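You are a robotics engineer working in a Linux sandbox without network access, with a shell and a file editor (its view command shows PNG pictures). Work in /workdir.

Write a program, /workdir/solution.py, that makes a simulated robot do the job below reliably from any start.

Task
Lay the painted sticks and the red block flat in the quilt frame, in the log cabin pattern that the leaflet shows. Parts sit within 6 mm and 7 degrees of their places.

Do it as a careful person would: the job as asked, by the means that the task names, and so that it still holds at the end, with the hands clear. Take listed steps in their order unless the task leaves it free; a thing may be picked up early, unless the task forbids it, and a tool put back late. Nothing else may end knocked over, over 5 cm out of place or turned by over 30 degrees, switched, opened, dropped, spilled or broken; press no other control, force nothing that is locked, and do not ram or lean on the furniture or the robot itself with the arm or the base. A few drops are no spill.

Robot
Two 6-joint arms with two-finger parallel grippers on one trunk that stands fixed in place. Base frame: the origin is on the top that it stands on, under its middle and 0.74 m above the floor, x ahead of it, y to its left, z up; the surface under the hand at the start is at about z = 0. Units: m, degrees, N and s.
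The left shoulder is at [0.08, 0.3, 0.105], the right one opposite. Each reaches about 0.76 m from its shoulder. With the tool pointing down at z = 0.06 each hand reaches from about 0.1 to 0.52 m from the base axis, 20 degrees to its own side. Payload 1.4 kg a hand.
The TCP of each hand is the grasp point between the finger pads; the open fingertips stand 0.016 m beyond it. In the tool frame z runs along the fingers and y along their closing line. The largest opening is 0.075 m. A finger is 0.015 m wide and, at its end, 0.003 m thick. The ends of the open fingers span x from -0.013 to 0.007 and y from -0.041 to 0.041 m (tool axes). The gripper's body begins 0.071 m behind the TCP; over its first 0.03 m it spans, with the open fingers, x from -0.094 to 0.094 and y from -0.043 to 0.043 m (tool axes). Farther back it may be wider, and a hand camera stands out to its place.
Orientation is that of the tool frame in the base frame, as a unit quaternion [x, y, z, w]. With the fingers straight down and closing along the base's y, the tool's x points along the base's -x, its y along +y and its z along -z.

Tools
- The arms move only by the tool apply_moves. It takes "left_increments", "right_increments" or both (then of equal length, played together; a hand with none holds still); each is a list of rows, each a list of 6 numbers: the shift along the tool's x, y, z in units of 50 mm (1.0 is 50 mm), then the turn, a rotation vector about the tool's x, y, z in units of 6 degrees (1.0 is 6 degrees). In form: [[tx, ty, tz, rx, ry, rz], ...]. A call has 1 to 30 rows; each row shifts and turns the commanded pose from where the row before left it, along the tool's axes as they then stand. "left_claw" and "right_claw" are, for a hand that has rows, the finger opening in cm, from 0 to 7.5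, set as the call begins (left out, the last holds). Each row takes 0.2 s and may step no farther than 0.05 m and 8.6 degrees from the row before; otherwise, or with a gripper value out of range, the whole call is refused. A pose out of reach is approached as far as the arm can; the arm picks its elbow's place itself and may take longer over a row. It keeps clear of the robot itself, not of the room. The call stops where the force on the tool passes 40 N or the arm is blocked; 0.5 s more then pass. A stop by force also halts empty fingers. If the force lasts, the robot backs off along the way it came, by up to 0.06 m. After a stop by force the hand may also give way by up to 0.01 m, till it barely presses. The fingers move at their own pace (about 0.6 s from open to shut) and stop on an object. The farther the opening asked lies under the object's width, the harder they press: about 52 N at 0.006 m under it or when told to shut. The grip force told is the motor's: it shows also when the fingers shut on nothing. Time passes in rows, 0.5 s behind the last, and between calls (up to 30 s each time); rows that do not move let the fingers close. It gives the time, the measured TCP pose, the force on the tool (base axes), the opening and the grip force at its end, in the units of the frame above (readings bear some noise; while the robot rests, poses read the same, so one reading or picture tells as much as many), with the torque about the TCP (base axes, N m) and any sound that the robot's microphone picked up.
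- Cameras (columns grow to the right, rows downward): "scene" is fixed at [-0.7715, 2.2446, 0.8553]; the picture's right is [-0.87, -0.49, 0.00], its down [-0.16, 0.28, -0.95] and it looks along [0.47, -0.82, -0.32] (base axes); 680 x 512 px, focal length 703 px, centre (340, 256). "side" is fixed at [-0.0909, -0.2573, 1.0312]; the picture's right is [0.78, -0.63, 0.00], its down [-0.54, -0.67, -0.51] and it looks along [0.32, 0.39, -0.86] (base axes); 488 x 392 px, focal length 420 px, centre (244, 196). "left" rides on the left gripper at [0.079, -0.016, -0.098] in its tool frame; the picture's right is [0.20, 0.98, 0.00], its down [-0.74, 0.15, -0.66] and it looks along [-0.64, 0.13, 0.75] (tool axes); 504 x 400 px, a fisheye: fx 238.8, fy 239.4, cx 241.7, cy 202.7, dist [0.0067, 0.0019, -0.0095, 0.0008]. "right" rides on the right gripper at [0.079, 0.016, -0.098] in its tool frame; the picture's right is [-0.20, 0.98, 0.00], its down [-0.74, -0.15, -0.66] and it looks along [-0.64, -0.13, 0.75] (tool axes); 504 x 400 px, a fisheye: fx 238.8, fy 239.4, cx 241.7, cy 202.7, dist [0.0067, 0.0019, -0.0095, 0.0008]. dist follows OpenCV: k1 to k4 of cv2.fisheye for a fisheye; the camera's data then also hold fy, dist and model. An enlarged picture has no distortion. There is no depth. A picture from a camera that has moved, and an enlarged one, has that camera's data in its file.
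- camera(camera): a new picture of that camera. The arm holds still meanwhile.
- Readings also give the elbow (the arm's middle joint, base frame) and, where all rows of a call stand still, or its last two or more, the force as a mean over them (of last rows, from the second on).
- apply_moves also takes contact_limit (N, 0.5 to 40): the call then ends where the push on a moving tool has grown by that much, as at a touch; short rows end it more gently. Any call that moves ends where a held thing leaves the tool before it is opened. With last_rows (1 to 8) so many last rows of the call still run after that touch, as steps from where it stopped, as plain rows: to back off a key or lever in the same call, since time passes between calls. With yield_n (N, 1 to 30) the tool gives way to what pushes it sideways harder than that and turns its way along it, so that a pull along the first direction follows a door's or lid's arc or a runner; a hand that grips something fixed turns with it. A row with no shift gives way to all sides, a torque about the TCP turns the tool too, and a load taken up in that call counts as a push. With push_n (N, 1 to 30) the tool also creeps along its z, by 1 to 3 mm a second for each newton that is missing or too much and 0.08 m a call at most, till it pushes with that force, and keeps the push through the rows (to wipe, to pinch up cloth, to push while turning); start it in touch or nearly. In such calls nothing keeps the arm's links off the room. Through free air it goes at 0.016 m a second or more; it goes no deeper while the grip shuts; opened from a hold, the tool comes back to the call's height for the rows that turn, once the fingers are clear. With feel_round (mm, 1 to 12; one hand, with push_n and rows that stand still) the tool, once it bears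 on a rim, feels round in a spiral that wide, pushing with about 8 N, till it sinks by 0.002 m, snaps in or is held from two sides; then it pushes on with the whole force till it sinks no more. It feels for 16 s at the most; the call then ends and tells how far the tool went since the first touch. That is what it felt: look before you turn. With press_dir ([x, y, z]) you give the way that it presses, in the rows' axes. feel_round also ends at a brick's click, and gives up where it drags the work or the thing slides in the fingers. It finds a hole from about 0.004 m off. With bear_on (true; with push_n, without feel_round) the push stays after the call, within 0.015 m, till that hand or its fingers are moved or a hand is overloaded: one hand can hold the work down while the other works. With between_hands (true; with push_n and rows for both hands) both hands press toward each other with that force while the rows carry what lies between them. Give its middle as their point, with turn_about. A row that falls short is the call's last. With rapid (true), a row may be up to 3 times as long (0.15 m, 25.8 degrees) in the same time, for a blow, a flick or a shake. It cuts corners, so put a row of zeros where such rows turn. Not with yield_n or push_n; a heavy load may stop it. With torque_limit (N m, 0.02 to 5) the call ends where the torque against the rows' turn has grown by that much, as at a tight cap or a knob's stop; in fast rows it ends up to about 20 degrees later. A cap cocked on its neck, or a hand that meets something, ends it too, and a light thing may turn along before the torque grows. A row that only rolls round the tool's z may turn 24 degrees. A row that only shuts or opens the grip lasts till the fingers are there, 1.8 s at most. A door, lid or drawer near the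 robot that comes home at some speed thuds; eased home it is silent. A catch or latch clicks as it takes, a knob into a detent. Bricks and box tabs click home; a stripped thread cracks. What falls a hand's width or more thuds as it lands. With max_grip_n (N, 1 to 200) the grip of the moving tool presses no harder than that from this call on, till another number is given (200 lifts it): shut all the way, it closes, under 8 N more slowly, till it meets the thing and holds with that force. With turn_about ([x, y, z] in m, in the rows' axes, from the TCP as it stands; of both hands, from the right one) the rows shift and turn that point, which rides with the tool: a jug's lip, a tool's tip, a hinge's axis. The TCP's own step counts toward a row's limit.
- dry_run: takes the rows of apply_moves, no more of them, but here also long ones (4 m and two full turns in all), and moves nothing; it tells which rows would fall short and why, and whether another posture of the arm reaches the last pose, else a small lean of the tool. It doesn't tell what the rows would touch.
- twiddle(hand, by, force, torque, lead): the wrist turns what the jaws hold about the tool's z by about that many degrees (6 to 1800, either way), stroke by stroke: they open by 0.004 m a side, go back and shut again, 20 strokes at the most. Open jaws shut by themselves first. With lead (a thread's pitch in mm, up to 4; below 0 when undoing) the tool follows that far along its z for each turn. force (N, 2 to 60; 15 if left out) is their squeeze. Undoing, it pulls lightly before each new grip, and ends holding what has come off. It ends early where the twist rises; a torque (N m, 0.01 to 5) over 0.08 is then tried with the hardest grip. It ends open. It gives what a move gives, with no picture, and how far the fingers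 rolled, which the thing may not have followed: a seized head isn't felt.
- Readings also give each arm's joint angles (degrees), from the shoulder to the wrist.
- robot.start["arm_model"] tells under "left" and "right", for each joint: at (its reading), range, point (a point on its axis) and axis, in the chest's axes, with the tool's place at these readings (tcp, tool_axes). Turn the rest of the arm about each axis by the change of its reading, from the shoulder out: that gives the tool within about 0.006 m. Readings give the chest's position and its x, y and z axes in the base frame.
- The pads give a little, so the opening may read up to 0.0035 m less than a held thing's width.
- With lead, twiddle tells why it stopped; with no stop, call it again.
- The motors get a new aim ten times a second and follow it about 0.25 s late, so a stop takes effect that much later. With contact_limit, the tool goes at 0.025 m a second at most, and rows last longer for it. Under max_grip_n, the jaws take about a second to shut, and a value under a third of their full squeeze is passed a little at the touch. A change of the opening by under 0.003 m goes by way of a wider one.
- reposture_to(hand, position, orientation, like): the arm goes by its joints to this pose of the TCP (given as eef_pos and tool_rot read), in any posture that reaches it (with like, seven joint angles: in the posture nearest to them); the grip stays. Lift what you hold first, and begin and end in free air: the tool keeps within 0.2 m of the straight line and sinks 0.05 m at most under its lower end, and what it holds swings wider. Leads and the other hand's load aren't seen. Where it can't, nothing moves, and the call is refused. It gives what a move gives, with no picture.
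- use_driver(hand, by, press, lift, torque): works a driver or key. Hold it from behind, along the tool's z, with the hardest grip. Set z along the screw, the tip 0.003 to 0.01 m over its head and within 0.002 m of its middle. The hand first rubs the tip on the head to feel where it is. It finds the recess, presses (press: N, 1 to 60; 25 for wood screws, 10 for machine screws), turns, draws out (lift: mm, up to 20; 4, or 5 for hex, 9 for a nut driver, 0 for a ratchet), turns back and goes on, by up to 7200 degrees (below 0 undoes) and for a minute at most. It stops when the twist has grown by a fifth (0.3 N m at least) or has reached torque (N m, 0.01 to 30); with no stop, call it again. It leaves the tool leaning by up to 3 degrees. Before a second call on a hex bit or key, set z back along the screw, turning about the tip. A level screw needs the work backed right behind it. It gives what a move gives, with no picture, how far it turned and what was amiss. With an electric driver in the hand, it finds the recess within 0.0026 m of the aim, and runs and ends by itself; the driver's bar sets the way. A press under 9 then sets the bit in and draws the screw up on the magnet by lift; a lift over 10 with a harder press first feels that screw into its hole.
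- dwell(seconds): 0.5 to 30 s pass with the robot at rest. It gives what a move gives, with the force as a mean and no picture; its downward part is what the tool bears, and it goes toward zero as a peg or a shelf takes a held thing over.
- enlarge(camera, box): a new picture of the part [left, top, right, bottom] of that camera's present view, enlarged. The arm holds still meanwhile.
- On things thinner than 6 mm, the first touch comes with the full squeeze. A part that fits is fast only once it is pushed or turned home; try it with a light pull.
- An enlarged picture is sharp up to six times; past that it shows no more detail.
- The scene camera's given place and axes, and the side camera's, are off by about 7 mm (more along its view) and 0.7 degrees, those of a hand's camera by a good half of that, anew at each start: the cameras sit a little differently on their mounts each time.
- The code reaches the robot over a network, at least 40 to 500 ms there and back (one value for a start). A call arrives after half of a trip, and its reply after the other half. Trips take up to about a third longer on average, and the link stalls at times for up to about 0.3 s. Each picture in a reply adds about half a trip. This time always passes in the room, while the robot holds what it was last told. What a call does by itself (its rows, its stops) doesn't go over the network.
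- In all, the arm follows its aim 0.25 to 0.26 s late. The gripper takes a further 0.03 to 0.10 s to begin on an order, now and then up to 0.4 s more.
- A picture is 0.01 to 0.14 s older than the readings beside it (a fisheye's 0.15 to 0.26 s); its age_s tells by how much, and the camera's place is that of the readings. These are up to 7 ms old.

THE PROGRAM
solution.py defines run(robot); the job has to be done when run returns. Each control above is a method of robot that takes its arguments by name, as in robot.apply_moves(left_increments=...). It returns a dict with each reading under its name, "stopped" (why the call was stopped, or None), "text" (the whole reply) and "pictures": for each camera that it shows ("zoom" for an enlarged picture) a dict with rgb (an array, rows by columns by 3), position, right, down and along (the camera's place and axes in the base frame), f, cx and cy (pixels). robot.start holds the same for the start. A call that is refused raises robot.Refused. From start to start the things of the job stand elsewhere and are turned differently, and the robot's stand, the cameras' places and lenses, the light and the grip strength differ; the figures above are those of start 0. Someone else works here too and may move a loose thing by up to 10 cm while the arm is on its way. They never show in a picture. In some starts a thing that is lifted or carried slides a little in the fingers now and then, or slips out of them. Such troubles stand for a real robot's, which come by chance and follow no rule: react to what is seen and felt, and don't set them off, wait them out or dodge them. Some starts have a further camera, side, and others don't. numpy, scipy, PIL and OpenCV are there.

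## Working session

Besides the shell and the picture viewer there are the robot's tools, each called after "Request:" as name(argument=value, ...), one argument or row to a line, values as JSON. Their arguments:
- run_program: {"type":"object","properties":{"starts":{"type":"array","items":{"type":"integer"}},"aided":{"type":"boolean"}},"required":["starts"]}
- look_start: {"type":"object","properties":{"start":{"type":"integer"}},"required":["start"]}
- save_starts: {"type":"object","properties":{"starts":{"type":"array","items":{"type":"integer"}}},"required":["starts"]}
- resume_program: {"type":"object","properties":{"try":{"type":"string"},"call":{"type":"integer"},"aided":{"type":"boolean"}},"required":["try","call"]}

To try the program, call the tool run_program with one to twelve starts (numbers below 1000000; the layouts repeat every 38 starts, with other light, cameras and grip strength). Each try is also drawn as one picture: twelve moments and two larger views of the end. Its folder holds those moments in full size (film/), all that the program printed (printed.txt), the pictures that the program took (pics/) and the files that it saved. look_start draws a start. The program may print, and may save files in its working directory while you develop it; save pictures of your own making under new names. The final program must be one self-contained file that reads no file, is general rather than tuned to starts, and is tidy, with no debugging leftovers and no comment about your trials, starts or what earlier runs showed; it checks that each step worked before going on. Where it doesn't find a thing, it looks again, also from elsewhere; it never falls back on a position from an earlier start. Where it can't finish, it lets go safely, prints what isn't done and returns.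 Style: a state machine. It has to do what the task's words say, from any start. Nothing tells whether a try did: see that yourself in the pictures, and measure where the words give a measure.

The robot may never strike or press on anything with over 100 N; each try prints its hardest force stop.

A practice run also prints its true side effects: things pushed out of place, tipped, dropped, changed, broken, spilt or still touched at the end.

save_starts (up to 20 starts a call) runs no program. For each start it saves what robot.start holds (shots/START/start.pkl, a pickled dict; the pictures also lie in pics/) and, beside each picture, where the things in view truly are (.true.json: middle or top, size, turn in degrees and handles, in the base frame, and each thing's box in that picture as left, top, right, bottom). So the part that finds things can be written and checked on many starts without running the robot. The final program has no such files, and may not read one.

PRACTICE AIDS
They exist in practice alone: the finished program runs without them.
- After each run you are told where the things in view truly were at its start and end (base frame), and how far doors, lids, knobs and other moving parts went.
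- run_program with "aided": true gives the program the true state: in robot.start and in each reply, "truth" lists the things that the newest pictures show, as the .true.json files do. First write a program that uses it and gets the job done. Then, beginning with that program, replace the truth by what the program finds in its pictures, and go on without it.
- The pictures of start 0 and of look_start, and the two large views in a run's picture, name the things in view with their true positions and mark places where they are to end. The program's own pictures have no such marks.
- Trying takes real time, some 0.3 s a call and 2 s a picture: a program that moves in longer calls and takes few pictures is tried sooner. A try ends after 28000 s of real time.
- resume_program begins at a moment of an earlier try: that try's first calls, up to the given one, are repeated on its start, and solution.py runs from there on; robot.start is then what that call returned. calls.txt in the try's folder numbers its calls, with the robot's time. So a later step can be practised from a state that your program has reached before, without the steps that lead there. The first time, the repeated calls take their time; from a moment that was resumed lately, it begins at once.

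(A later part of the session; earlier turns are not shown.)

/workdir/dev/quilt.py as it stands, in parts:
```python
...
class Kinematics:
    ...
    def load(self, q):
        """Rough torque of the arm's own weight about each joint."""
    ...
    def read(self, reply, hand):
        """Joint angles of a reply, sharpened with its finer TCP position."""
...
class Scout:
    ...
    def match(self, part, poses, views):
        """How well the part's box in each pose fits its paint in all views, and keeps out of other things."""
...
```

```bash
cd /workdir; cat dev/devkit.py dev/sol_dev.py dev/lg.sh dev/ofs.py dev/show.py; ls dev runs | tr '\n' ' '
```

```text
"""dev wrapper: logs states, calls, fits; pickles the job for resuming."""
import os,sys,time,pickle,json,traceback
os.environ['OMP_NUM_THREADS']=os.environ['OPENBLAS_NUM_THREADS']='1'
import numpy as np,cv2
cv2.setNumThreads(1)
import quilt as Q
from quilt import *
np.set_printoptions(precision=1,suppress=True,linewidth=200)
U=np.r_[[1e3]*3,[1/DEG]*3]
class G: calls=0;clock=0;f=None;looks=0;truth={};job=None;dir='.'
def log(*a):
    if G.f: print(*a,file=G.f,flush=True)
class Rob:
    def __init__(s,r): s.r=r;s.start=r.start;s.Refused=r.Refused
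    def __getattr__(s,n):
        def f(**k):
            r=getattr(s.r,n)(**k);G.calls+=1;G.clock=r.get('clock',G.clock)
            if r.get('truth'): G.truth={t['name']:t for t in r['truth']}
            if r.get('stopped'): log('   STOP',G.calls,r['stopped'])
            if n=='dry_run' and 'would fall' in r['text']: log('   dry',r['text'][:150].replace('\n',' '))
            t=r.get('text','')
            for line in t.split('\n'):
                if 'out of reach' in line and n!='dry_run': log('   SHORT',G.calls,line[line.index(':')+1:][:150],'q',r.get(line.split()[0]+'_joint angles'))
                if 'sound' in line or 'heard' in line or 'thud' in line: log('   SOUND',G.calls,line[:150])
            G.last=r
            return r
        return f
RGB={}
class P(pickle.Pickler):
    def persistent_id(s,o):
        if isinstance(o,Rob): return ('robot',)
        if isinstance(o,type) and o.__name__=='Refused': return ('refused',)
        if isinstance(o,np.ndarray) and o.nbytes>150000:
            if id(o) not in RGB:
                f=os.path.abspath(f'st/a{len(RGB)}.npy');np.save(f,o);RGB[id(o)]=(f,o)
            return ('npy',RGB[id(o)][0])
def load(f,robot=None):
    C={}
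    class UP(pickle.Unpickler):
        def persistent_load(s,p):
            if p[0]=='robot': return robot
            if p[0]=='refused': return robot.Refused if robot else Trouble
            if p[1] not in C:
                C[p[1]]=np.load(p[1]) if p[0]=='npy' else cv2.imread(p[1])[...,::-1].copy();RGB[id(C[p[1]])]=(p[1],C[p[1]])
            return C[p[1]]
    return UP(open(f,'rb')).load()
def hook(cls,name,after):
    f=getattr(cls,name)
    def g(*a,**k):
        r=f(*a,**k);after(r,*a,**k);return r
    setattr(cls,name,g)
def install():
    def fit(r,pic,thing,guess,spread,reach,solids=()):
        if getattr(pic,'n',None) is None: return
        pic.fits.append((thing.name,np.vstack([pic.project(carry(r.pose,o.points)) for o in thing.outlines]).astype(np.float32),r.good() or len(r.visible)>4 and r.firm(.45)))
        pickle.dump(pic.fits,open(f'st/l{pic.n}.fit','wb'))
        if sys._getframe(2).f_code.co_name.startswith('track'):
            log('     fit',sys._getframe(2).f_code.co_name[6:],thing.name[:12],'d',to_vector(inv(guess)@r.pose)*U,*(('vis',r.visible,'sup',r.support) if len(r.visible)==4 else ('%.1f/%.1f'%(r.support.sum(),r.visible.sum()),'%.2f'%r.least_share,'' if r.firm(.45) or len(r.visible)==8 else 'WEAK')),'str %.1f'%r.strain)
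    hook(Picture,'fit',fit)
    def look(r,job):
        r[1].n=G.calls;r[1].fits=[];cv2.imwrite(f'st/l{G.calls}.png',r[0].rgb[...,::-1]);s=r[0]
        pickle.dump(dict(hand=job.arm.hand,readings=s.readings,trend=s.trend,opening=s.opening,screens=s.screens,truth=G.truth),open(f'st/l{G.calls}.shot','wb'))
        log('   look',G.calls,job.arm.hand,'tcp',job.arm.tool[:3,3]*1e3)
    hook(Job,'look',look)
    hook(Arm,'go',lambda r,arm,*a,**k:log('   go',G.calls,sys._getframe(2).f_code.co_name,'miss',r*1e3,'F',G.last.get(arm.hand+'_wrist_force')))
    def sent(r,arm,*a,**k):
        d=(arm.aim-arm.readings)/DEG
        if abs(d).max()>2.5 or abs(d-np.clip(d,*(arm.lag(arm.readings)/DEG))).max()>.9 and arm.tool[2,3]>.045: log('   DEV',G.calls,d,'q',arm.readings/DEG)
    hook(Arm,'send',sent)
    def record(name):
        f=getattr(Arm,name)
        def g(arm,*a,**k):
            b=(arm.readings,arm.aim);c=G.clock
            try: return f(arm,*a,**k)
            finally:
                with open('moves.pkl','ab') as o: pickle.dump(dict(n=G.calls,kind=name,hand=arm.hand,q0=b[0],a0=b[1],aims=a[0] if a else None,q=arm.readings,a=arm.aim,held=bool(arm.held),z=arm.tool[2,3],load=arm.kinematics.load(arm.readings),dt=G.clock-c,F=G.last.get(arm.hand+'_wrist_force'),who=[x.name for x in traceback.extract_stack()[-6:-1]]),o)
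        setattr(Arm,name,g)
    record('send');record('anchor')
    hook(Arm,'set_fingers',lambda r,arm,o:log('   fingers',G.calls,'%.1f -> %.1f'%(o*1e3,arm.opening*1e3)))
    hook(Arm,'anchor',lambda r,arm:log('   anchor',G.calls,sys._getframe(2).f_code.co_name))
    hook(World,'offset',lambda r,w,p,q:log('   offset',r*U) if sys._getframe(2).f_code.co_name=='judge' else 0)
    def hunted(r,sc,part,views,*a):
        t=G.truth.get(part.name);f=G.truth.get('quilt frame')
        log('   hunt %.2f'%r[0],r[1] is not None and (r[1][:3,3]*1e3,'yaw %.0f tilt %.0f'%(yaw_of(r[1])/DEG,np.arccos(r[1][2,2])/DEG)),t and (np.array(t['centre'])*1e3,t['yaw'],t['tilt']))
    hook(Scout,'hunt',hunted)
    hook(Scout,'paint_in_slots',lambda r,*a:log('   shares',(r.mean(1)*100).astype(int)))
    hook(Planner,'tug',lambda r,P,p:log('   tug',r[0].hand,'move',(carry(r[1][[0,-1]],[(0,0,TIP)])[:,0,:2]*1e3).ravel(),'lean',np.arccos(-r[1][:,2,2])/DEG))
    hook(Way,'heights',lambda r,*a:log('   heights',r*1e3,a[0].ledges*1e3))
    hook(Planner,'way_in',lambda r,*a:log('   way',r and (r.lead,r.gap,round(r.flip/DEG))) if sys._getframe(2).f_code.co_name=='insert' else 0)
STATES='plan locate judge begin survey calibrate chart choose search approach grasp put_down bring find_frame insert check push press drag recover inspect finish'.split()
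def describe(job,n):
    p=job.part;x=''
    if n in('approach','drag') and p.pose is not None:
        x=f'at {p.pose[:3,3]*1e3} yaw {yaw_of(p.pose)/DEG:.0f}'
        if n=='approach': k=job.pick;x+=f' {k.arm.hand} {"direct" if k.direct else "RELAY"} grasp {to_vector(k.grasp)[:3]*1e3} z {k.grasp[:3,2].round(2).tolist()} open {k.opening*1e3:.0f}'
    return (p.name if p else '')+' '+x
def report(job):
    T=G.truth
    if 'quilt frame' not in T: return
    f=T['quilt frame'];y=yaw_of(job.world.frame.pose);F=flat_pose(*f['centre'][:2],y+wrap(f['yaw']*DEG-y,np.pi/2));out=[]
    for p in job.world.parts:
        if p.name in T:
            t=T[p.name];o=inv(F@p.slot)@flat_pose(*t['centre'][:2],t['yaw']*DEG,t['centre'][2]);out.append((np.linalg.norm(o[:3,3])*1e3,abs(wrap(yaw_of(o),p.period))/DEG,t['tilt']))
    log('TRUTH n',len(out),'worst mm/deg/tilt',np.max(out,0))
def inject(robot,chance):
    rg=np.random.default_rng(int(abs(sum(robot.start['left_joint angles']))*10+robot.start['pictures']['left']['rgb'].sum()%1000))
    if rg.random()<.5: return
    log('INJECTING')
    def maybe(r,arm,*a,**k):
        if arm.held and arm.opening>.01 and sys._getframe(2).f_code.co_name in('travel','grasp') and rg.random()<chance:
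            for claw in(arm.opening*100+1.2,0.): robot.apply_moves(**{arm.hand+'_increments':[[0.]*6]*2,arm.hand+'_claw':float(claw)})
            log('   DROPPED',arm.held.name,arm.tool[:3,3]*1e3);arm.send(np.tile(arm.aim,(1,1)))
    hook(Arm,'follow',maybe)
def main(robot,resume=None,after=None,until=None,drops=0):
    os.makedirs('st',exist_ok=True);G.f=open('log.txt','w');robot=Rob(robot);install()
    if resume:
        G.calls,first,job=load(resume,robot);refresh(job)
    else: job,first=Job(robot),'begin'
    G.job=job
    if drops: inject(robot,drops)
    for n in STATES:
        if hasattr(Job,n):
            def mk(n,f):
                def g(self):
                    if until and until(self,n): return None
                    log(f'{G.calls} t={G.clock:.0f} cpu={time.process_time():.0f} {n.upper()}',describe(self,n))
                    if self.charted or n in('chart','calibrate'): P(open(f'st/s{G.calls}_{n}.pkl','wb')).dump((G.calls,n,self))
                    try: r=f(self)
                    except (Trouble,robot.Refused) as e: log('   TROUBLE',e);raise
                    if n=='chart':
                        w=self.world;log('   leaflet',w.leaflet and w.leaflet.pose[:2,3]*1e3,'trays',[(t.pose[:2,3]*1e3,(t.boxes[0][1][1]*1e3).round(),(t.boxes[1][1][1]*1e3).round()) for t in w.trays],'frame',w.frame.pose[:2,3]*1e3,[sum(e.shot.model is a.model for e in self.frame_sightings) for a in self.arms])
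                        log('   seen',{p.name[0]+p.paint[:3]:(len(self.scout.believe(p)),len(p.sightings)) for p in w.parts})
                    return r
                g.__name__=n;return g
            setattr(Job,n,mk(n,getattr(Job,n)))
    try:
        if after: after(job,robot)
        else: job.run(getattr(job,first))
    except Exception: log(traceback.format_exc());raise
    finally:
        log('END',G.calls,G.clock,'laid',len(job.world.laid),'troubles',job.troubles)
    if robot.start.get('truth'): robot.camera(camera='scene');report(job)
def refresh(job):
    """bring an old pickled job up to the present classes"""
    r=job.arms[0].robot;fresh=Job(Rob(type('R',(),dict(start=pickle.load(open('/workdir/shots/0/start.pkl','rb')),Refused=r.Refused if r else Trouble))))
    job.mishaps=fresh.mishaps
    for a,b in [(job,fresh),(job.world,fresh.world),(job.planner,fresh.planner),(job.scout,fresh.scout)]:
        for k,v in b.__dict__.items(): a.__dict__.setdefault(k,v)
    for p,q in zip(job.world.parts,fresh.world.parts):
        keep={k:getattr(p,k) for k in('pose','sightings','askew','last_place') if hasattr(p,k)};p.__dict__.update(q.__dict__);p.__dict__.update(keep)
    job.world.set_laid(job.world.laid)
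import sys
sys.path.insert(0,'/workdir/dev')
import devkit
def run(robot):
    devkit.main(robot,until=lambda job,n:job.troubles>16 or job.rounds>14,drops=.05)
#!/bin/bash
# lg.sh RUN from to
awk -v a=$2 -v b=$3 '/^[0-9]+ t=/{n=$1} n>=a&&n<=b' /workdir/runs/$1*/log.txt | grep -v "CHOOSE" | sed 's/ cpu=[0-9]*//; s/np.float64//g; s/  */ /g; s/ stick//; s/quilt frame //' | cut -c1-${4:-170}
from lib import *
import devkit,quilt,os
def job_at(run,n):
    devkit.RGB.clear()
    d=glob.glob(f'/workdir/runs/{run}*')[0]+'/st/'
    f=max((f for f in glob.glob(d+'s*.pkl') if int(f.split('/s')[-1].split('_')[0])<=n),key=os.path.getmtime)
    return devkit.load(f)[2],d
def shot_at(job,d,n):
    s=pickle.load(open(d+f'l{n}.shot','rb'));rgb=cv2.imread(d+f'l{n}.png')[...,::-1].copy()
    arm=next(a for a in job.arms if a.hand==s['hand']);arm.readings,arm.trend,arm.opening=s['readings'],s['trend'],s['opening']
    sh=Shot(arm.model,rgb,s['readings'],s['trend'],s['opening'],s['screens']);sh.truth=s['truth'];return arm,sh,sh.picture()
import sys,pickle,glob,cv2,numpy as np
# show.py scale RUN N N RUN N ...
k=float(sys.argv[1]);ims=[]
for n in sys.argv[2:]:
    if '_' in n: d=glob.glob('/workdir/runs/'+n.replace('_','_start'))[0];tag=n;continue
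    I=cv2.resize(cv2.imread(f'{d}/st/l{n}.png'),None,fx=k,fy=k,interpolation=cv2.INTER_CUBIC if k>1 else cv2.INTER_AREA)
    try: F=pickle.load(open(f'{d}/st/l{n}.fit','rb'))
    except Exception: F=[]
    for name,px,ok in F:
        if 'frame' in name: px=px[:144:2]
        for u in px[::2]:
            if np.isfinite(u).all() and abs(u).max()<2000: cv2.circle(I,tuple(int(round(x)) for x in ((u+.5)*k-.5)*16),8,(0,255,0) if ok else (0,0,255),-1,cv2.LINE_AA,4)
    cv2.putText(I,tag+' '+n,(5,18),0,.55,(0,255,255),2);ims.append(I)
c=max(1,int(1550//ims[0].shape[1]));c=min(c,len(ims))
while len(ims)%c: ims.append(0*ims[0])
cv2.imwrite('/workdir/v/a.png',np.vstack([np.hstack(ims[i:i+c]) for i in range(0,len(ims),c)]))
dev: __pycache__ build.sh cal.pkl cal_true.pkl cal_true2.pkl cam.py cams.pkl devkit.py dist.py e1.py e2.py e3.py e4.py e5.py fit0.py guard.pkl kin.py lag.pkl lay.pkl lg.sh lib.py mont.py mv.py obs.pkl ofs.py probe_control.py quilt.py show.py sol_dev.py sol_resume.py sub.py sum.py summ.py t1.py t10.py t11.py t12.py t13.py t14.py t15.py t16.py t17.py t18.py t19.py t2.py t20.py t21.py t22.py t23.py t24.py t25.py t26.py t27.py t28.py t29.py t3.py t30.py t31.py t32.py t33.py t34.py t35.py t36.py t37.py t38.py t39.py t4.py t40.py t41.py t42.py t43.py t44.py t45.py t46.py t47.py t48.py t5.py t50.py t51.py t52.py t53.py t54.py t55.py t56.py t57.py t58.py t59.py t6.py t7.py t8.py t9.py  runs: 003_start3 004_start9 005_start13 005_start7 005_start9 006_start9 007_start0 008_start0 008_start1 008_start11 008_start12 008_start14 008_start18 008_start2 008_start22 008_start28 008_start33 008_start37 008_start7 009_start1 009_start13 009_start7 009_start9 010_start0 011_start0 012_start5 013_start5 014_start5 015_start5 015_start7 015_start9 016_start13 016_start5 016_start7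 016_start9 017_start9 018_start0 018_start12 018_start7 018_start9 019_start39 019_start40 019_start41 019_start43 019_start46 019_start48 019_start51 019_start9 020_start38 020_start39 020_start40 020_start41 020_start42 020_start43 020_start44 020_start46 020_start48 020_start49 020_start51 020_start53 021_start39 022_start39 023_start39 024_start39 025_start44 026_start48 027_start45 027_start47 027_start50 027_start52 027_start54 027_start55 027_start56 027_start57 027_start58 027_start59 027_start60 027_start76 
```

```bash
cd /workdir; for d in runs/027_*; do python - $d <<'E'
import sys,re
L=open(sys.argv[1]+'/log.txt').read().split('\n')
blk=[];cur=None
for l in L:
    if re.match(r'\d+ t=',l):
        cur=[l];blk.append(cur)
    elif cur is not None: cur.append(l)
out=[]
for b in blk:
    if 'INSERT' in b[0]:
        h=[re.findall(r'\[(.*?)\]',l)[0].split() for l in b if 'heights' in l]
        if len(h)>3:
            g=[l for l in b if ' go ' in l]
            name=b[0].split('INSERT ')[1].replace(' stick','')
            out.append(f"{sys.argv[1][-2:]} {b[0].split()[0]} {name[:10]} {','.join(h[2])} -> {','.join(h[3])} {'FAIL' if any('TROUBLE' in l for l in b) else 'ok'}")
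print(' | '.join(out))
E
done
```

```text
45 857 long beige 2.8,3.7 -> 2.5,2.9 FAIL
47 193 short blac 3.3,2. -> 2.7,0.9 FAIL | 47 214 short blac 3.6,3.4 -> 0.6,1.7 FAIL | 47 233 short blac 3.3,2.8 -> 0.5,1.4 FAIL | 47 333 long white 6.4,6.4 -> 0.5,2.4 FAIL | 47 408 short whit -4.7,5.4 -> -5.3,5.3 FAIL | 47 640 long beige -6.9,4.2 -> -5.6,3.7 FAIL | 47 660 long beige 1.4,3.1 -> 0.9,1. ok | 47 716 short beig -4.6,4.6 -> -6.,3.3 FAIL | 47 735 short beig -4.6,4.6 -> -6.,5.2 FAIL | 47 754 short beig -4.9,3.3 -> -5.1,3. FAIL
50 382 short whit -6.5,8.5 -> -6.6,8.1 FAIL
52 337 long blue  -9.5,14.3 -> -10.3,14.2 FAIL | 52 359 long blue  -8.7,14.8 -> -8.7,13.5 FAIL | 52 380 long blue  3.1,5.7 -> 0.7,6. FAIL | 52 1343 red block  13.1,13.2 -> 8.2,7.9 ok
54 141 long black 1.9,3.3 -> 2.4,2.8 FAIL | 54 163 long black 4.,5.8 -> 6.5,3.5 FAIL | 54 183 long black 3.7,5.1 -> 3.9,4.4 FAIL | 54 229 long black 0.8,3.1 -> 0.5,0.5 ok | 54 335 long white 3.,3.4 -> 0.7,2. FAIL | 54 612 short beig -3.8,3.2 -> -4.1,2.9 FAIL | 54 893 long teal  2.9,4. -> -0.6,0.3 ok
55 139 long black 0.7,3.2 -> 0.5,2.4 FAIL | 55 214 short blac 6.5,5.7 -> 6.1,4.9 FAIL | 55 235 short blac 4.9,6.5 -> 4.8,4.8 FAIL | 55 254 short blac 6.1,6.2 -> 5.1,6.2 FAIL | 55 571 long blue  1.9,3.1 -> 0.,0.4 ok | 55 755 long beige -2.6,7.8 -> -3.3,6.4 FAIL | 55 777 long beige 2.7,3.6 -> 1.9,1.1 FAIL
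56 522 long beige -7.3,11. -> -7.7,8.4 FAIL | 56 545 long beige 5.6,7.1 -> 2.8,2.4 FAIL | 56 567 long beige 2.3,3.6 -> 0.5,1.8 FAIL | 56 845 long pink  3.9,-3.7 -> 3.,-4.4 FAIL

58 318 short whit 1.8,4.5 -> -1.3,-0. ok | 58 783 long pink  -6.6,3.7 -> -8.9,1.8 FAIL
59 746 long beige 8.4,10.9 -> 9.2,11. FAIL | 59 767 long beige 10.9,11.2 -> 10.6,9.2 FAIL
60 417 short blue 3.8,4.6 -> 2.6,3.3 FAIL | 60 437 short blue 2.8,4.5 -> 2.5,4. FAIL | 60 456 short blue 3.9,5.2 -> 4.,4.4 FAIL | 60 603 short beig 6.9,8.2 -> 7.2,7.8 FAIL
76 197 short blac 3.6,2.3 -> 2.6,2.8 FAIL | 76 218 short blac 3.9,3.8 -> 3.3,3.7 FAIL | 76 237 short blac 3.6,2.9 -> 1.9,2.5 FAIL
```

```bash
cd /workdir; dev/lg.sh 027_start54 118 200 150 | grep -v "look\|fit frame" | head -90
```

```text
118 t=216 PLAN long black 
 fingers 121 34.6 -> 35.0
 fingers 123 24.6 -> 24.8
124 t=256 APPROACH long black at [ 120.3 -113.8 8.8] yaw 65 left direct grasp [ 2.1 -0. 14.4] z [-0.13, 0.0, -0.99] open 35
 fingers 125 75.0 -> 75.0
129 t=266 GRASP long black 
 fingers 130 34.6 -> 34.9
 go 133 settle miss [0.6 0.4 0.3] F [-0.3, 5.4, -0.2]
 go 134 settle miss [1.2 0.8 0.5] F [-0.5, -1.0, 1.4]
 fingers 135 0.0 -> 16.7
 fit hold long black s d [ 0.8 -0.2 0. 0.1 -0.2 0.1] 3.2/3.9 0.76 str 0.3
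 fit hold long black s d [ 1.7 -0.2 0.1 0.4 0.4 -0. ] 3.6/3.9 0.86 str 0.4
137 t=277 BRING long black 
 fit hold long black s d [ 0.1 -0. -0.1 0.3 -0.1 -0. ] 2.8/3.9 0.62 str 0.4
 fit hold long black s d [ 0.9 0. -0.2 0.2 0.5 -0.2] 3.5/3.9 0.85 str 0.2
141 t=281 INSERT long black 
 way (array([-1, 0]), (0.012), 180)
 fit hold long black s d [ 1.5 0.1 -0.1 0.1 0.1 -0.1] 2.6/4.0 0.46 str 0.1
 fit hold long black s d [ 0.5 0.7 2.5 -0.7 4.3 -1. ] 3.6/3.9 0.81 str 1.3
 heights [ 1.5 15.4] [7.8 7.8]
 go 146 settle miss [1.1 2.1 0.1] F [-1.1, 3.2, -1.2]
 go 147 settle miss [ 1. 2.2 -0.1] F [-0.4, 1.4, -2.1]
 go 148 settle miss [ 0.9 2. -0.1] F [-0.2, 2.6, -1.1]
 go 149 settle miss [1.1 1.2 2. ] F [0.8, 1.9, 3.2]
 heights [ 3.4 17.4] [7.8 7.8]
 go 150 insert miss [ 2.7 -3.6 2.4] F [1.2, -5.0, 2.3]
 go 151 insert miss [ 3. -3.2 5.1] F [-1.2, 3.7, 5.4]
 go 152 insert miss [ 3.4 -0.1 3.5] F [-0.4, 1.9, 4.5]
 fit hold long black s d [ 0.7 -0.1 0.1 -1.4 0.2 0.4] 3.5/3.9 0.77 str 2.0
 fit hold long black s d [ 0.6 0.5 1.6 -0.2 0.2 0.5] 3.8/3.8 0.92 str 0.8
 heights [1.9 3.3] [7.8 7.8]
 go 154 insert miss [3.3 1. 7.2] F [-0.5, 1.1, 6.2]
 fit hold long black s d [-0.2 0.2 0.3 -0.1 -0.3 0.1] 3.7/3.8 0.92 str 0.5
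 fit hold long black s d [-0. 0.1 1.9 -2.3 -0.6 0.2] 3.7/3.9 0.89 str 2.3
 heights [2.4 2.8] [7.8 7.8]
 TROUBLE it did not go down
155 t=302 RECOVER long black 
 anchor 157 recover
 fit hold long black s d [-0.9 -0.1 0.3 -1.7 -0.3 0.1] 3.8/3.9 0.92 str 2.4
 fit hold long black s d [-0.8 -0.1 1.3 -2.1 -0.6 0.1] 3.8/3.9 0.92 str 2.1
158 t=305 BRING long black 
 DEV 161 [-1.3 -0.4 -0.5 0.2 -0. -1.1] q [-47. -35.1 112.2 91.7 6.1 51.2]
 anchor 162 resync
 fit hold long black s d [ 0. -0.1 0.2 -0.1 0. 0.1] 3.8/3.8 0.92 str 0.2
 fit hold long black s d [-0.1 0.1 1.9 -0.1 1.9 -0.2] 3.8/3.8 0.92 str 0.9
163 t=309 INSERT long black 
 way (array([1, 0]), (0.012), 180)
 fit hold long black s d [ 0. 0. 0.2 -0.1 -0. -0. ] 3.7/3.8 0.92 str 0.2
 fit hold long black s d [-0.1 0.3 1.9 -0.2 1.7 -0.3] 3.8/3.8 0.92 str 1.0
 heights [ 1.5 15.4] [7.8 7.8]
 go 168 settle miss [ 0.3 -0.8 -1. ] F [-0.8, -0.8, 0.7]
 go 169 settle miss [ 0.5 -0.4 2.3] F [0.2, -1.8, 3.7]
 heights [ 4.4 17.1] [7.8 7.8]
 go 170 insert miss [0.8 3.7 2.7] F [-0.8, 5.2, 1.5]
 go 171 insert miss [0.8 3.1 4.5] F [1.7, -2.4, 3.6]
 go 172 insert miss [ 0.7 -0.3 5.9] F [1.5, -3.0, 8.0]
 fit hold long black s d [-0. -0.1 0.1 -0. 0.2 0.1] 2.9/3.8 0.54 str 0.4
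 fit hold long black s d [-0.1 -0.1 0.2 -0.1 -0.4 0.2] 2.8/3.8 0.46 str 0.1
 heights [4. 5.8] [7.8 7.8]
 go 174 insert miss [ 1.1 -1.1 9.6] F [0.9, -0.8, 9.2]
 fit hold long black s d [-0.7 0.1 0.3 -0.1 0.5 -0.4] 3.4/3.8 0.77 str 0.8
 fit hold long black s d [-0.2 -0. 0.5 -0.1 -1. -0.1] 2.7/3.8 0.46 str 0.2
 heights [6.5 3.5] [7.8 7.8]
 TROUBLE it did not go down
175 t=327 RECOVER long black 
 anchor 177 recover
 fit hold long black s d [ 0.7 -0. 0.2 -0. -0.2 0. ] 3.7/3.8 0.92 str 0.3
 fit hold long black s d [ 0.8 0. 0.7 -0.2 -0.7 0.1] 3.8/3.8 0.92 str 0.4
178 t=330 BRING long black 
 fit hold long black s d [ 0. 0. 0.1 -0.1 -0. 0. ] 3.8/3.8 0.92 str 0.2
 fit hold long black s d [ 0. 0. 0.8 -0.1 -0.1 0.1] 3.8/3.8 0.92 str 0.4
183 t=340 INSERT long black 
 way (array([-1, 0]), (0.042), 0)
 fit hold long black s d [ 0. -0. 0.1 -0. -0.1 0. ] 3.8/3.8 0.92 str 0.2
 fit hold long black s d [-0. 0. 0.8 -0.1 0.2 0. ] 3.8/3.8 0.92 str 0.4
 heights [ 1.5 15.4] [7.8 7.8]
 go 188 settle miss [-0.5 -0.7 0.1] F [-0.1, -1.2, 1.7]
 go 189 settle miss [-0.2 -0.9 2.4] F [0.4, -1.0, 4.8]
 heights [ 4. 17.7] [7.8 7.8]
 go 190 insert miss [ 0.1 -3.6 3.1] F [0.3, -3.1, 3.3]
 go 191 insert miss [ 1.3 -3.6 4. ] F [-2.4, 2.2, 2.4]
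 go 192 insert miss [ 1.5 -0.6 5.4] F [-1.3, 4.1, 7.0]
 fit hold long black s d [-0. -0.2 0. -0. 0.3 0.3] 2.9/3.8 0.54 str 0.6
 fit hold long black s d [ 0.2 -0.2 -0.2 -0. -0.7 0.4] 3.0/3.8 0.54 str 0.1
 heights [3.7 5.1] [7.8 7.8]
 go 194 insert miss [ 1.7 -0.4 9.1] F [-0.1, 1.6, 7.9]
 fit hold long black s d [ 0.8 -0. 0. -0. 0. 0. ] 3.6/3.8 0.85 str 0.0
 fit hold long black s d [ 0.8 -0. 0.2 -0.1 0.1 0. ] 3.4/3.8 0.77 str 0.1
 heights [3.9 4.4] [7.8 7.8]
 TROUBLE it did not go down
```

```bash
cd /workdir; cat > dev/t60.py <<'E'
import sys,re,glob,pickle,numpy as np
from lib import *
import quilt
rows=[]
for d in sorted(glob.glob('/workdir/runs/%s_*'%sys.argv[1])):
    L=open(d+'/log.txt').read().split('\n');blk=[];cur=None
    for l in L:
        if re.match(r'\d+ t=',l): cur=[l];blk.append(cur)
        elif cur is not None: cur.append(l)
    for b in blk:
        if 'INSERT' not in b[0]: continue
        name=b[0].split('INSERT ')[1].strip();n=None;k=0;res=[];miss=None;dip=None
        for l in b:
            if 'look' in l: n=int(l.split()[1])
            if ' go ' in l: miss=re.findall(r'\[(.*?)\]',l)[0].split()[2];F=l.split(',')[-1].strip(' ]')
            if 'heights' in l:
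                k+=1
                h=[float(x) for x in re.findall(r'\[(.*?)\]',l)[0].split()]
                if k==1: h0=h
                if k==2: dip=h[0]-h0[0]
                if k>2:
                    t=pickle.load(open(d+f'/st/l{n}.shot','rb'))['truth'].get(name)
                    res.append((n,h,float(miss),float(F),t and round(t['centre'][2]*1e3-20,1),t and t['tilt']))
        if res: rows.append((d[-2:],name,dip,res,any('TROUBLE' in l for l in b)))
pickle.dump(rows,open('/tmp/rows.pkl','wb'))
for s,name,dip,res,bad in rows:
    if 'black' in name or 'red' in name: continue
    r=res[0]
    if len(res)>1 or abs(r[4] or 0)>1.2 or r[5]%90: print(s,name[:10],'dip %.1f'%dip,res,'FAIL'*bad)
ok=np.array([[max(r[3][0][1]),np.mean(r[3][0][1]),r[3][0][2],r[3][0][3]] for r in rows if r[3][0][4] is not None and abs(r[3][0][4])<1.2 and 'red' not in r[1]])
print(len(ok));print(np.percentile(ok,[0,5,50,95,99,100],axis=0))
E
cd dev; python t60.py 027
```

```text
Traceback (most recent call last):
  File "/workdir/dev/t60.py", line 15, in <module>
    if ' go ' in l: miss=re.findall(r'\[(.*?)\]',l)[0].split()[2];F=l.split(',')[-1].strip(' ]')
                         ~~~~~~~~~~~~~~~~~~~~~~~~~~^^^
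IndexError: list index out of range
```

```bash
cd /workdir/dev; sed -i "s/if ' go ' in l: miss/if l.startswith('   go '): miss/" t60.py; python t60.py 027
```

```text
45 long white dip -0.7 [(670, [-0.4, 0.6], 1.1, -0.7, 0.0, 1)] 
45 short whit dip -0.6 [(720, [-0.5, 1.3], 1.4, 0.6, 0.0, 1)] 
45 short blue dip 1.7 [(817, [-0.0, 1.3], 1.6, 1.5, 1.0, 1)] 
45 long beige dip -0.4 [(867, [2.8, 3.7], 4.0, 5.2, 0.0, 0), (869, [2.5, 2.9], 7.4, 1.6, 0.0, 0)] FAIL
45 long beige dip 0.4 [(888, [1.4, 2.0], 2.6, 4.8, 0.0, 2)] 
45 short beig dip 0.5 [(941, [0.1, 0.8], 1.4, 3.5, 0.0, 1)] 
45 long purpl dip 0.0 [(990, [-0.1, -0.5], 0.6, 1.7, 0.0, 1)] 
45 short purp dip -0.9 [(1039, [-1.7, -1.5], -0.7, 3.3, 0.0, 1)] 
45 short teal dip -0.4 [(1255, [-0.4, 0.2], 0.8, 3.8, 0.0, 1)] 
45 long yello dip -2.1 [(1314, [0.5, 0.9], 1.6, 0.5, 0.0, 1)] 
45 short yell dip 0.5 [(1372, [1.1, 1.5], 2.2, 2.9, 0.0, 1)] 
47 long white dip 1.1 [(344, [6.4, 6.4], 7.2, 2.8, 5.0, 5), (346, [0.5, 2.4], 6.5, 1.4, 0.0, 3)] FAIL
47 long white dip -0.1 [(365, [1.9, 2.8], 3.4, 1.7, 1.0, 5)] 
47 short whit dip 0.6 [(418, [-4.7, 5.4], 1.6, 2.6, 0.0, 1), (420, [-5.3, 5.3], 5.2, 1.0, 0.0, 0)] FAIL
47 short whit dip 0.0 [(437, [-0.9, 0.5], 0.9, 4.1, 1.0, 5)] 
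47 long blue  dip 0.3 [(551, [0.2, 0.9], 1.5, 2.2, 1.0, 1)] 
47 short blue dip -1.9 [(601, [-0.7, 0.7], 0.8, 2.3, 0.0, 1)] 
47 long beige dip 1.4 [(651, [-6.9, 4.2], 0.7, 3.5, 0.0, 0), (653, [-5.6, 3.7], 5.1, 0.1, 0.0, 1)] FAIL
47 long beige dip -1.6 [(670, [1.4, 3.1], 3.3, 3.6, 4.0, 5), (672, [0.9, 1.0], 6.0, 4.8, 3.0, 5)] 
47 short beig dip -1.0 [(726, [-4.6, 4.6], 1.9, 3.3, 1.0, 1), (728, [-6.0, 3.3], 5.2, 0.3, 0.0, 1)] FAIL
47 short beig dip -0.1 [(745, [-4.6, 4.6], 1.6, 1.9, 1.0, 5), (747, [-6.0, 5.2], 5.3, -0.2, 1.0, 5)] FAIL
47 short beig dip 0.2 [(764, [-4.9, 3.3], 0.7, 1.4, 0.0, 5), (766, [-5.1, 3.0], 4.7, -1.1, 1.0, 5)] FAIL
47 long purpl dip -0.6 [(879, [-1.2, -0.2], 0.3, 0.9, 0.0, 1)] 
47 long pink  dip -0.1 [(983, [-0.1, 2.5], 2.9, 4.0, 1.0, 2)] 
47 long teal  dip -1.4 [(1083, [0.6, 1.2], 1.9, 5.3, 0.0, 1)] 
47 short teal dip -2.3 [(1177, [-0.6, -0.0], 0.6, 2.9, 0.0, 89)] 
47 long yello dip 1.1 [(1228, [0.1, 0.3], 1.2, 1.3, 1.0, 1)] 
47 short yell dip -0.3 [(1349, [0.0, 0.4], 1.2, 2.7, 0.0, 1)] 
50 long white dip 1.0 [(343, [1.9, 2.8], 3.4, 3.7, 1.0, 1)] 
50 short whit dip -1.6 [(394, [-6.5, 8.5], 1.0, 3.3, 0.0, 1), (396, [-6.6, 8.1], 4.6, 2.7, 0.0, 0)] FAIL
50 long beige dip 0.0 [(675, [1.9, 0.9], 2.5, 3.4, 1.0, 1)] 
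50 short beig dip 0.3 [(723, [0.6, 0.5], 1.7, 4.0, 0.0, 1)] 
50 long purpl dip 0.8 [(770, [0.4, 0.8], 1.5, 1.2, 0.0, 1)] 
50 long pink  dip 0.2 [(983, [-0.2, 0.6], 1.2, 1.3, 1.0, 1)] 
50 short pink dip -1.0 [(1064, [0.5, 0.5], 1.5, 6.1, 0.0, 1)] 
52 long white dip 1.0 [(251, [1.9, 0.9], 2.4, 3.3, 1.0, 10)] 
52 short whit dip -0.9 [(298, [-0.8, 0.1], 0.5, 3.7, 0.0, 1)] 
52 long blue  dip 1.5 [(350, [-9.5, 14.3], 2.0, 1.9, 1.0, 1), (352, [-10.3, 14.2], 5.4, -0.4, 1.0, 1)] FAIL
52 long blue  dip 0.1 [(371, [-8.7, 14.8], 2.7, 4.2, 1.0, 1), (373, [-8.7, 13.5], 5.9, 1.3, 0.0, 0)] FAIL
52 long blue  dip -1.2 [(390, [3.1, 5.7], 5.8, 4.9, 1.0, 4), (392, [0.7, 6.0], 9.0, 1.9, 0.0, 4)] FAIL
52 long blue  dip 0.5 [(437, [0.8, 1.5], 2.0, 2.7, 1.0, 1)] 
52 short blue dip -1.4 [(487, [-0.2, 1.0], 1.0, 3.6, 0.0, 1)] 
52 long purpl dip 1.0 [(789, [-0.4, 0.7], 0.8, 2.9, 1.0, 1)] 
52 short purp dip -1.4 [(844, [-0.4, 0.7], 0.9, 2.6, 0.0, 1)] 
52 short pink dip -0.6 [(943, [-1.1, -0.5], 0.2, 2.7, 0.0, 1)] 
52 long teal  dip 0.4 [(993, [-0.0, 1.0], 1.4, 0.1, 0.0, 1)] 
52 short teal dip -0.4 [(1045, [-0.5, 0.2], 0.8, 1.6, 3.0, 2)] 
52 long yello dip -0.7 [(1223, [0.0, 0.2], 1.3, 3.0, 0.0, 1)] 
52 short yell dip -0.6 [(1304, [-0.0, 0.2], 1.1, 2.3, 0.0, 1)] 
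54 long white dip -2.2 [(345, [3.0, 3.4], 4.2, 2.0, 2.0, 2), (347, [0.7, 2.0], 6.5, 3.8, 0.0, 2)] FAIL
54 long white dip -0.3 [(367, [1.8, 0.5], 2.3, 2.9, 1.0, 4)] 
54 long blue  dip -0.1 [(477, [0.6, 1.6], 2.0, 3.7, 0.0, 1)] 
54 short blue dip 0.4 [(528, [1.8, 1.8], 2.7, 2.2, 1.0, 2)] 
54 short beig dip 0.7 [(624, [-3.8, 3.2], 1.3, 3.5, 0.0, 0), (626, [-4.1, 2.9], 5.2, 0.3, 0.0, 0)] FAIL
54 short beig dip -1.2 [(643, [-0.9, 0.1], 0.7, 1.9, 1.0, 4)] 
54 short purp dip 2.3 [(750, [1.1, 1.6], 2.3, -1.2, 2.0, 0)] 
54 short pink dip 0.0 [(852, [0.3, -0.0], 1.3, 2.5, 1.0, 1)] 
54 long teal  dip -1.6 [(905, [2.9, 4.0], 4.1, 0.5, 4.0, 1), (907, [-0.6, 0.3], 4.6, 0.7, 0.0, 1)] 
54 short teal dip 1.5 [(966, [-1.0, -0.2], 0.4, 3.0, 0.0, 1)] 
54 long yello dip 0.0 [(1091, [0.1, 0.6], 1.4, 4.2, 0.0, 1)] 
55 long white dip 0.4 [(480, [1.6, 1.5], 2.5, 1.1, 2.0, 2)] 
55 short whit dip -2.5 [(531, [-0.7, 0.5], 1.1, 2.7, 0.0, 2)] 
55 long blue  dip 0.8 [(585, [1.9, 3.1], 3.4, 1.8, 2.0, 1), (587, [0.0, 0.4], 5.0, -0.7, 0.0, 0)] 
55 short blue dip -0.6 [(639, [1.8, 1.7], 3.0, 4.4, 1.0, 1)] 
55 long beige dip -0.7 [(767, [-2.6, 7.8], 2.9, 2.9, 1.0, 87), (769, [-3.3, 6.4], 5.8, 3.6, 0.0, 88)] FAIL
55 long beige dip 1.2 [(789, [2.7, 3.6], 4.4, 6.5, 1.0, 87), (791, [1.9, 1.1], 7.1, 7.7, 0.0, 87)] FAIL
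55 long beige dip 0.0 [(809, [0.9, 1.8], 2.5, 3.4, 1.0, 86)] 
55 short beig dip -0.9 [(870, [-0.3, 0.6], 1.4, 5.2, 0.0, 2)] 
55 long purpl dip 1.0 [(926, [1.4, 2.4], 2.7, 0.5, 2.0, 1)] 
55 long teal  dip 0.3 [(1173, [1.2, 1.8], 2.3, 0.9, 1.0, 1)] 
55 short teal dip 0.3 [(1254, [-0.6, -0.4], 0.5, 2.0, 0.0, 1)] 
55 long yello dip 0.1 [(1302, [0.3, 0.8], 1.6, 3.7, 1.0, 2)] 
55 short yell dip -0.6 [(1351, [0.3, 0.4], 1.4, 4.4, 0.0, 1)] 
56 long white dip -0.2 [(262, [1.3, 1.6], 2.5, 2.2, 1.0, 1)] 
56 short whit dip 0.5 [(312, [1.3, -1.0], 1.3, 1.0, 0.0, 2)] 
56 long blue  dip 1.7 [(408, [0.2, 0.9], 1.5, 1.5, 1.0, 1)] 
56 short blue dip 1.7 [(458, [0.8, 2.3], 2.2, 1.6, 1.0, 2)] 
56 long beige dip 0.1 [(535, [-7.3, 11.0], 1.8, 2.7, 1.0, 4), (537, [-7.7, 8.4], 4.3, 4.6, 0.0, 4)] FAIL
56 long beige dip 0.4 [(557, [5.6, 7.1], 7.3, 7.3, 6.0, 6), (559, [2.8, 2.4], 7.9, 5.7, 2.0, 3)] FAIL
56 long beige dip -0.1 [(577, [2.3, 3.6], 4.2, 4.8, 2.0, 4), (579, [0.5, 1.8], 6.6, 5.7, 0.0, 4)] FAIL
56 long beige dip 0.2 [(622, [0.2, 1.9], 1.4, 4.4, 1.0, 1)] 
56 long purpl dip 0.2 [(678, [0.7, 1.5], 1.9, 4.3, 1.0, 1)] 
56 long pink  dip 0.0 [(820, [0.6, 0.3], 1.1, 2.6, 0.0, 2)] 
56 long pink  dip -1.0 [(857, [3.9, -3.7], 1.0, 0.7, 1.0, 1), (859, [3.0, -4.4], 4.2, 3.2, 0.0, 1)] FAIL
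56 long pink  dip -0.5 [(877, [0.1, 0.8], 1.3, 4.4, 0.0, 3)] 
56 short pink dip -0.6 [(959, [-0.2, 0.3], 1.3, 3.7, 0.0, 1)] 
57 long white dip 0.3 [(249, [1.0, 1.3], 2.2, 0.8, 0.0, 1)] 
57 short whit dip -0.9 [(334, [-0.5, -0.1], 0.6, 1.8, 0.0, 1)] 
57 long blue  dip -0.3 [(441, [-0.5, -0.3], 0.6, 3.7, 0.0, 1)] 
57 long beige dip -0.8 [(539, [-0.4, 1.5], 1.6, 3.3, 1.0, 1)] 
57 short beig dip 0.2 [(587, [-0.2, 0.3], 1.0, 3.7, 0.0, 1)] 
57 short purp dip 1.7 [(757, [0.3, 0.6], 1.4, 2.8, 0.0, 89)] 
57 long pink  dip -0.8 [(806, [-0.9, 0.6], 1.0, 1.3, 1.0, 1)] 
57 long teal  dip 0.2 [(908, [0.5, 1.2], 1.8, 4.3, 0.0, 1)] 
57 short teal dip 2.0 [(954, [1.3, 1.5], 2.6, 0.9, 2.0, 1)] 
57 long yello dip 1.3 [(1003, [0.4, 0.7], 1.6, 1.3, 1.0, 1)] 
57 short yell dip 0.6 [(1050, [0.3, 0.4], 1.3, 2.9, 0.0, 1)] 
58 long white dip 0.3 [(254, [0.6, 1.3], 1.8, 1.1, 0.0, 1)] 
58 short whit dip 0.7 [(329, [1.8, 4.5], 4.7, 3.0, 2.0, 2), (331, [-1.3, -0.0], 4.6, -0.1, 0.0, 0)] 
58 long blue  dip 1.2 [(388, [-0.3, 0.5], 1.1, -0.2, 0.0, 1)] 
58 short blue dip 1.8 [(442, [1.2, 1.1], 2.4, 1.4, 1.0, 1)] 
58 long beige dip -0.5 [(578, [0.3, 1.6], 2.0, 3.4, 0.0, 1)] 
58 short beig dip -0.2 [(649, [0.4, 1.1], 1.6, 2.1, 1.0, 1)] 
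58 long purpl dip 1.5 [(699, [-0.0, 0.5], 1.1, 2.2, 1.0, 1)] 
58 short purp dip -1.3 [(746, [-0.2, 0.5], 1.0, 1.6, 2.0, 0)] 
58 long pink  dip 0.2 [(795, [-6.6, 3.7], 1.3, 1.1, 1.0, 1), (797, [-8.9, 1.8], 4.3, 3.7, 0.0, 0)] FAIL
58 long pink  dip -0.2 [(815, [-1.1, 0.1], 0.4, 2.8, 3.0, 4)] 
58 long teal  dip -1.5 [(915, [-0.2, 0.1], 1.0, 3.5, 0.0, 1)] 
58 short teal dip -1.1 [(965, [-0.2, -0.2], 0.8, 1.5, 0.0, 1)] 
58 long yello dip -0.7 [(1018, [-0.7, -0.7], 0.3, 2.8, 0.0, 1)] 
58 short yell dip -1.2 [(1073, [-0.4, -0.0], 0.7, 3.4, 0.0, 1)] 
59 long white dip 0.7 [(249, [0.7, 0.5], 1.7, 0.2, 1.0, 3)] 
59 short whit dip 0.0 [(398, [0.4, 1.9], 2.0, 1.3, 0.0, 1)] 
59 long blue  dip 0.7 [(450, [0.9, 2.6], 2.8, 0.6, 1.0, 2)] 
59 short blue dip -0.8 [(663, [0.3, 0.4], 1.2, 0.5, 0.0, 89)] 
59 long beige dip 5.2 [(758, [8.4, 10.9], 11.7, 10.6, 4.0, 5), (760, [9.2, 11.0], 15.9, 9.9, 5.0, 5)] FAIL
59 long beige dip 2.7 [(777, [10.9, 11.2], 11.9, 9.7, 6.0, 6), (779, [10.6, 9.2], 15.5, 11.1, 5.0, 5)] FAIL
59 short beig dip -1.2 [(877, [-0.2, 0.9], 1.5, 1.9, 1.0, 3)] 
59 short purp dip -2.6 [(983, [-1.2, -0.8], -0.1, 4.3, 0.0, 1)] 
59 long pink  dip 0.3 [(1075, [-1.4, -1.0], 0.3, 1.6, 0.0, 1)] 
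59 short pink dip 1.1 [(1122, [1.3, 1.8], 2.5, 5.0, 0.0, 1)] 
59 long teal  dip -0.3 [(1171, [0.0, 0.7], 1.4, 2.9, 0.0, 1)] 
59 short teal dip -0.4 [(1218, [-0.6, -0.7], 0.3, 1.9, 0.0, 1)] 
59 long yello dip -2.2 [(1268, [0.8, 0.9], 1.9, 1.0, 2.0, 1)] 
60 long white dip 1.1 [(273, [0.7, 2.1], 2.4, 3.0, 1.0, 1)] 
60 short whit dip 0.4 [(324, [0.1, 1.2], 1.6, 3.2, 1.0, 1)] 
60 long blue  dip 0.6 [(377, [-0.2, 0.4], 0.9, 0.9, 0.0, 1)] 
60 short blue dip 0.6 [(428, [3.8, 4.6], 5.3, 4.0, 1.0, 1), (430, [2.6, 3.3], 8.2, 6.9, 0.0, 0)] FAIL
60 short blue dip 0.0 [(447, [2.8, 4.5], 4.6, 7.0, 0.0, 2), (449, [2.5, 4.0], 8.2, 5.4, 0.0, 2)] FAIL
60 short blue dip -1.2 [(466, [3.9, 5.2], 5.3, 5.4, 0.0, 4), (468, [4.0, 4.4], 8.7, 4.9, 0.0, 4)] FAIL
60 short beig dip 2.4 [(615, [6.9, 8.2], 9.6, 4.9, 5.0, 7), (617, [7.2, 7.8], 13.8, 4.6, 5.0, 8)] FAIL
60 short beig dip -0.2 [(662, [1.6, 2.2], 2.8, 1.4, 0.0, 1)] 
60 long purpl dip -0.1 [(712, [2.5, 2.1], 3.6, 4.2, 0.0, 1)] 
60 short purp dip -2.0 [(787, [-0.0, 0.5], 1.1, 2.6, 0.0, 1)] 
60 short pink dip -1.6 [(887, [-0.5, 0.5], 1.0, 2.3, 1.0, 1)] 
60 long teal  dip -1.0 [(936, [0.2, 0.4], 1.3, 4.7, 0.0, 1)] 
60 short teal dip -1.0 [(982, [-1.0, -1.2], -0.1, 3.5, 0.0, 1)] 
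60 long yello dip -1.3 [(1125, [0.4, 0.7], 1.6, 3.2, 1.0, 2)] 
76 long white dip -0.1 [(340, [0.1, 1.7], 2.0, 1.3, 1.0, 3)] 
76 short whit dip 0.5 [(390, [0.4, 0.7], 1.7, 3.0, 0.0, 3)] 
76 long blue  dip 0.4 [(439, [0.8, 1.8], 2.3, 4.9, 0.0, 1)] 
76 short blue dip 0.9 [(486, [1.2, 1.1], 2.3, 2.5, 0.0, 2)] 
76 long beige dip 0.9 [(537, [1.0, 0.9], 2.4, 3.4, 1.0, 3)] 
76 short beig dip -1.5 [(725, [0.8, 0.5], 1.9, 5.2, 0.0, 1)] 
76 short purp dip -0.3 [(870, [0.2, -0.2], 0.9, 2.1, 1.0, 1)] 
76 long pink  dip -0.5 [(978, [0.2, 1.1], 1.8, 3.9, 0.0, 2)] 
76 short pink dip 0.5 [(1025, [0.2, -0.1], 1.0, 4.9, 0.0, 1)] 
76 long teal  dip -0.8 [(1073, [-0.1, -0.3], 1.0, 4.0, 0.0, 1)] 
76 long yello dip -0.4 [(1175, [-0.9, -4.0], 1.5, 2.1, 1.0, 2)] 
76 short yell dip -0.7 [(1318, [0.6, 0.6], 1.6, 4.1, 0.0, 1)] 
165
[[-1.5  -2.45 -0.7  -0.7 ]
 [-0.5  -0.8   0.3   0.6 ]
 [ 0.7   0.4   1.4   2.9 ]
 [ 4.6   2.39  3.32  4.98]
 [12.19  4.27  5.3   6.24]
 [14.8   4.55  5.8   7.  ]]
```

```bash
cd /workdir; grep -n "leaflet\|seen" runs/027_start56/log.txt | head -3 | cut -c1-400; dev/lg.sh 027_start56 977 1060 190 | grep -v "look\|fit frame\|anchor" | head -70; python - <<'E'
import pickle,glob
fs=sorted(glob.glob('/workdir/runs/027_start56/st/l*.shot'),key=lambda f:int(f.split('/l')[-1][:-5]))
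T={}
for f in fs:
    n=int(f.split('/l')[-1][:-5]);t=pickle.load(open(f,'rb'))['truth']
    for k,v in t.items():
        c=[round(x*1e3) for x in v['centre']]+[v['yaw'],v['tilt']]
        if k in('long teal stick','short beige stick','long beige stick') or 'stick' not in k:
            if k not in T or max(abs(a-b) for a,b in zip(c,T[k]))>6:
                if k in T and c[2]>25: continue
                print(n,k,c);T[k]=c
E
```

```text
43:   leaflet [529.2 315.6] trays [(array([345., 584.]), np.float64(159.0), np.float64(141.0)), (array([348.1,  -0.1]), np.float64(165.0), np.float64(142.0))] frame [318.9 285.6] [10, 9]
44:   seen {'lbla': (4, 4), 'sbla': (9, 9), 'lwhi': (3, 3), 'swhi': (1, 1), 'lblu': (5, 5), 'sblu': (9, 10), 'lbei': (1, 2), 'sbei': (0, 0), 'lpur': (10, 10), 'spur': (8, 8), 'lpin': (1, 1), 'spin': (10, 10), 'ltea': (7, 7), 'stea': (7, 7), 'lyel': (4, 4), 'syel': (3, 3), 'rred': (7, 7)}
977 t=1509 JUDGE short pink 
 offset [ 0. -0.9 -0.4 -0.1 0.2 0.1]
977 t=1509 PLAN long teal 
 fingers 980 34.6 -> 34.5
 fingers 982 24.6 -> 24.6
983 t=1516 APPROACH long teal at [517.2 18.6 10.8] yaw 75 right direct grasp [-23.5 0. 14.1] z [0.61, 0.0, -0.79] open 35
 fingers 984 75.0 -> 75.1
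987 t=1522 PLAN long teal 
 fingers 988 34.6 -> 35.0
 fingers 990 24.6 -> 25.0
991 t=1527 APPROACH long teal at [520.4 19.5 8.5] yaw 75 right RELAY grasp [-33.5 -2.2 12.7] z [0.48, 0.14, -0.87] open 35
 fingers 992 75.0 -> 75.2
995 t=1531 PLAN long teal 
 DEV 996 [ 0. -0.4 1.8 -1.1 0.1 -0.2] q [ 28.1 45.8 25.4 78.5 -28.1 -59.2]
 fingers 996 29.6 -> 29.4
 DEV 998 [ 0.1 -0.5 1.8 -0.8 0.1 -0.1] q [ 28. 45.9 25.4 78.2 -28.1 -59.3]
 fingers 998 24.6 -> 24.4
999 t=1536 APPROACH long teal at [520.6 19.1 9.1] yaw 74 right RELAY grasp [-35.5 -2. 14.3] z [0.61, 0.12, -0.78] open 30
 fingers 1000 75.0 -> 75.0
1003 t=1540 GRASP long teal 
 fingers 1004 29.6 -> 29.5
 go 1007 settle miss [ 2.2 -1.1 1.2] F [-2.0, -1.7, -0.2]
 go 1008 settle miss [ 2.1 -1.1 -0.3] F [6.2, 1.9, 0.6]
 go 1009 settle miss [ 1.9 -1.1 -1.6] F [0.3, -0.8, -1.3]
 go 1010 settle miss [ 2.9 -0.2 6.4] F [6.6, 2.3, 3.1]
 go 1011 settle miss [2.7 0.1 6.6] F [8.2, 2.1, 5.8]
 go 1012 settle miss [2.8 0. 7.2] F [5.2, 1.6, 4.2]
 TROUBLE the fingers came down on something
1012 t=1554 RECOVER long teal 
 fingers 1013 33.6 -> 33.8
1015 t=1558 PLAN long teal 
 fingers 1016 25.6 -> 25.9
1018 t=1560 APPROACH long teal at [521.3 19. 8.5] yaw 74 right RELAY grasp [-31.9 0. 12.9] z [0.38, 0.0, -0.92] open 26
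 fingers 1019 75.0 -> 74.8
1022 t=1565 PLAN long teal 
 fingers 1023 34.6 -> 35.1
 fingers 1025 24.6 -> 25.0
1026 t=1570 APPROACH long teal at [518.6 16.9 7.2] yaw 74 right RELAY grasp [-24.9 -2.2 15.7] z [0.48, 0.14, -0.87] open 35
 fingers 1027 75.0 -> 75.0
1030 t=1574 PLAN long teal 
 fingers 1033 25.6 -> 25.0
1035 t=1582 APPROACH long teal at [521.2 19. 9.2] yaw 74 left RELAY grasp [-25.8 2.5 16.9] z [0.0, -0.16, -0.99] open 26
 fingers 1036 75.0 -> 74.9
1039 t=1591 GRASP long teal 
 fingers 1040 25.6 -> 26.0
 go 1043 settle miss [ 2.5 2.3 -1.7] F [-8.2, 4.9, -2.1]
 DEV 1044 [-0.1 -0.6 2.1 -1.1 0.1 -0.2] q [ -29.6 60.8 16.7 92.1 -2.2 -104.8]
 go 1044 settle miss [2.6 1.4 7.7] F [-8.6, 4.6, -2.2]
 go 1045 settle miss [ 1.5 2.1 -2. ] F [0.6, 0.1, -0.3]
 go 1046 settle miss [3.5 0.9 8.3] F [-1.2, 0.7, 0.1]
 go 1047 settle miss [3.1 0.7 7.2] F [-2.5, 2.2, 2.0]
 go 1048 settle miss [2.9 0.9 7.4] F [-4.6, 2.7, 1.4]
 TROUBLE the fingers came down on something
1048 t=1604 RECOVER long teal 
 fingers 1049 30.0 -> 30.0
1051 t=1609 PLAN long teal 
 fingers 1054 29.6 -> 29.2
 fingers 1056 24.6 -> 24.1
1057 t=1620 APPROACH long teal at [520.7 19.9 8.3] yaw 74 right RELAY grasp [-33.5 -2.2 12.7] z [0.48, 0.14, -0.87] open 30
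 fingers 1058 75.0 -> 74.8
9 quilt frame [327, 287, 10, -90.0, 0]
9 red block [271, 477, 14, 136.0, 0]
9 long teal stick [528, 21, 9, 75.0, 0]
9 short beige stick [306, 640, 14, 2.0, 0]
9 long beige stick [597, 656, 9, 69.0, 0]
508 long beige stick [285, 91, 14, 1.0, 0]
535 long beige stick [382, 277, 21, 90.0, 4]
559 long beige stick [378, 278, 22, -89.0, 3]
577 long beige stick [350, 278, 22, 90.0, 4]
599 long beige stick [288, 29, 14, 15.0, 0]
622 long beige stick [368, 278, 21, 89.0, 1]
641 long beige stick [390, 278, 20, 89.0, 0]
```

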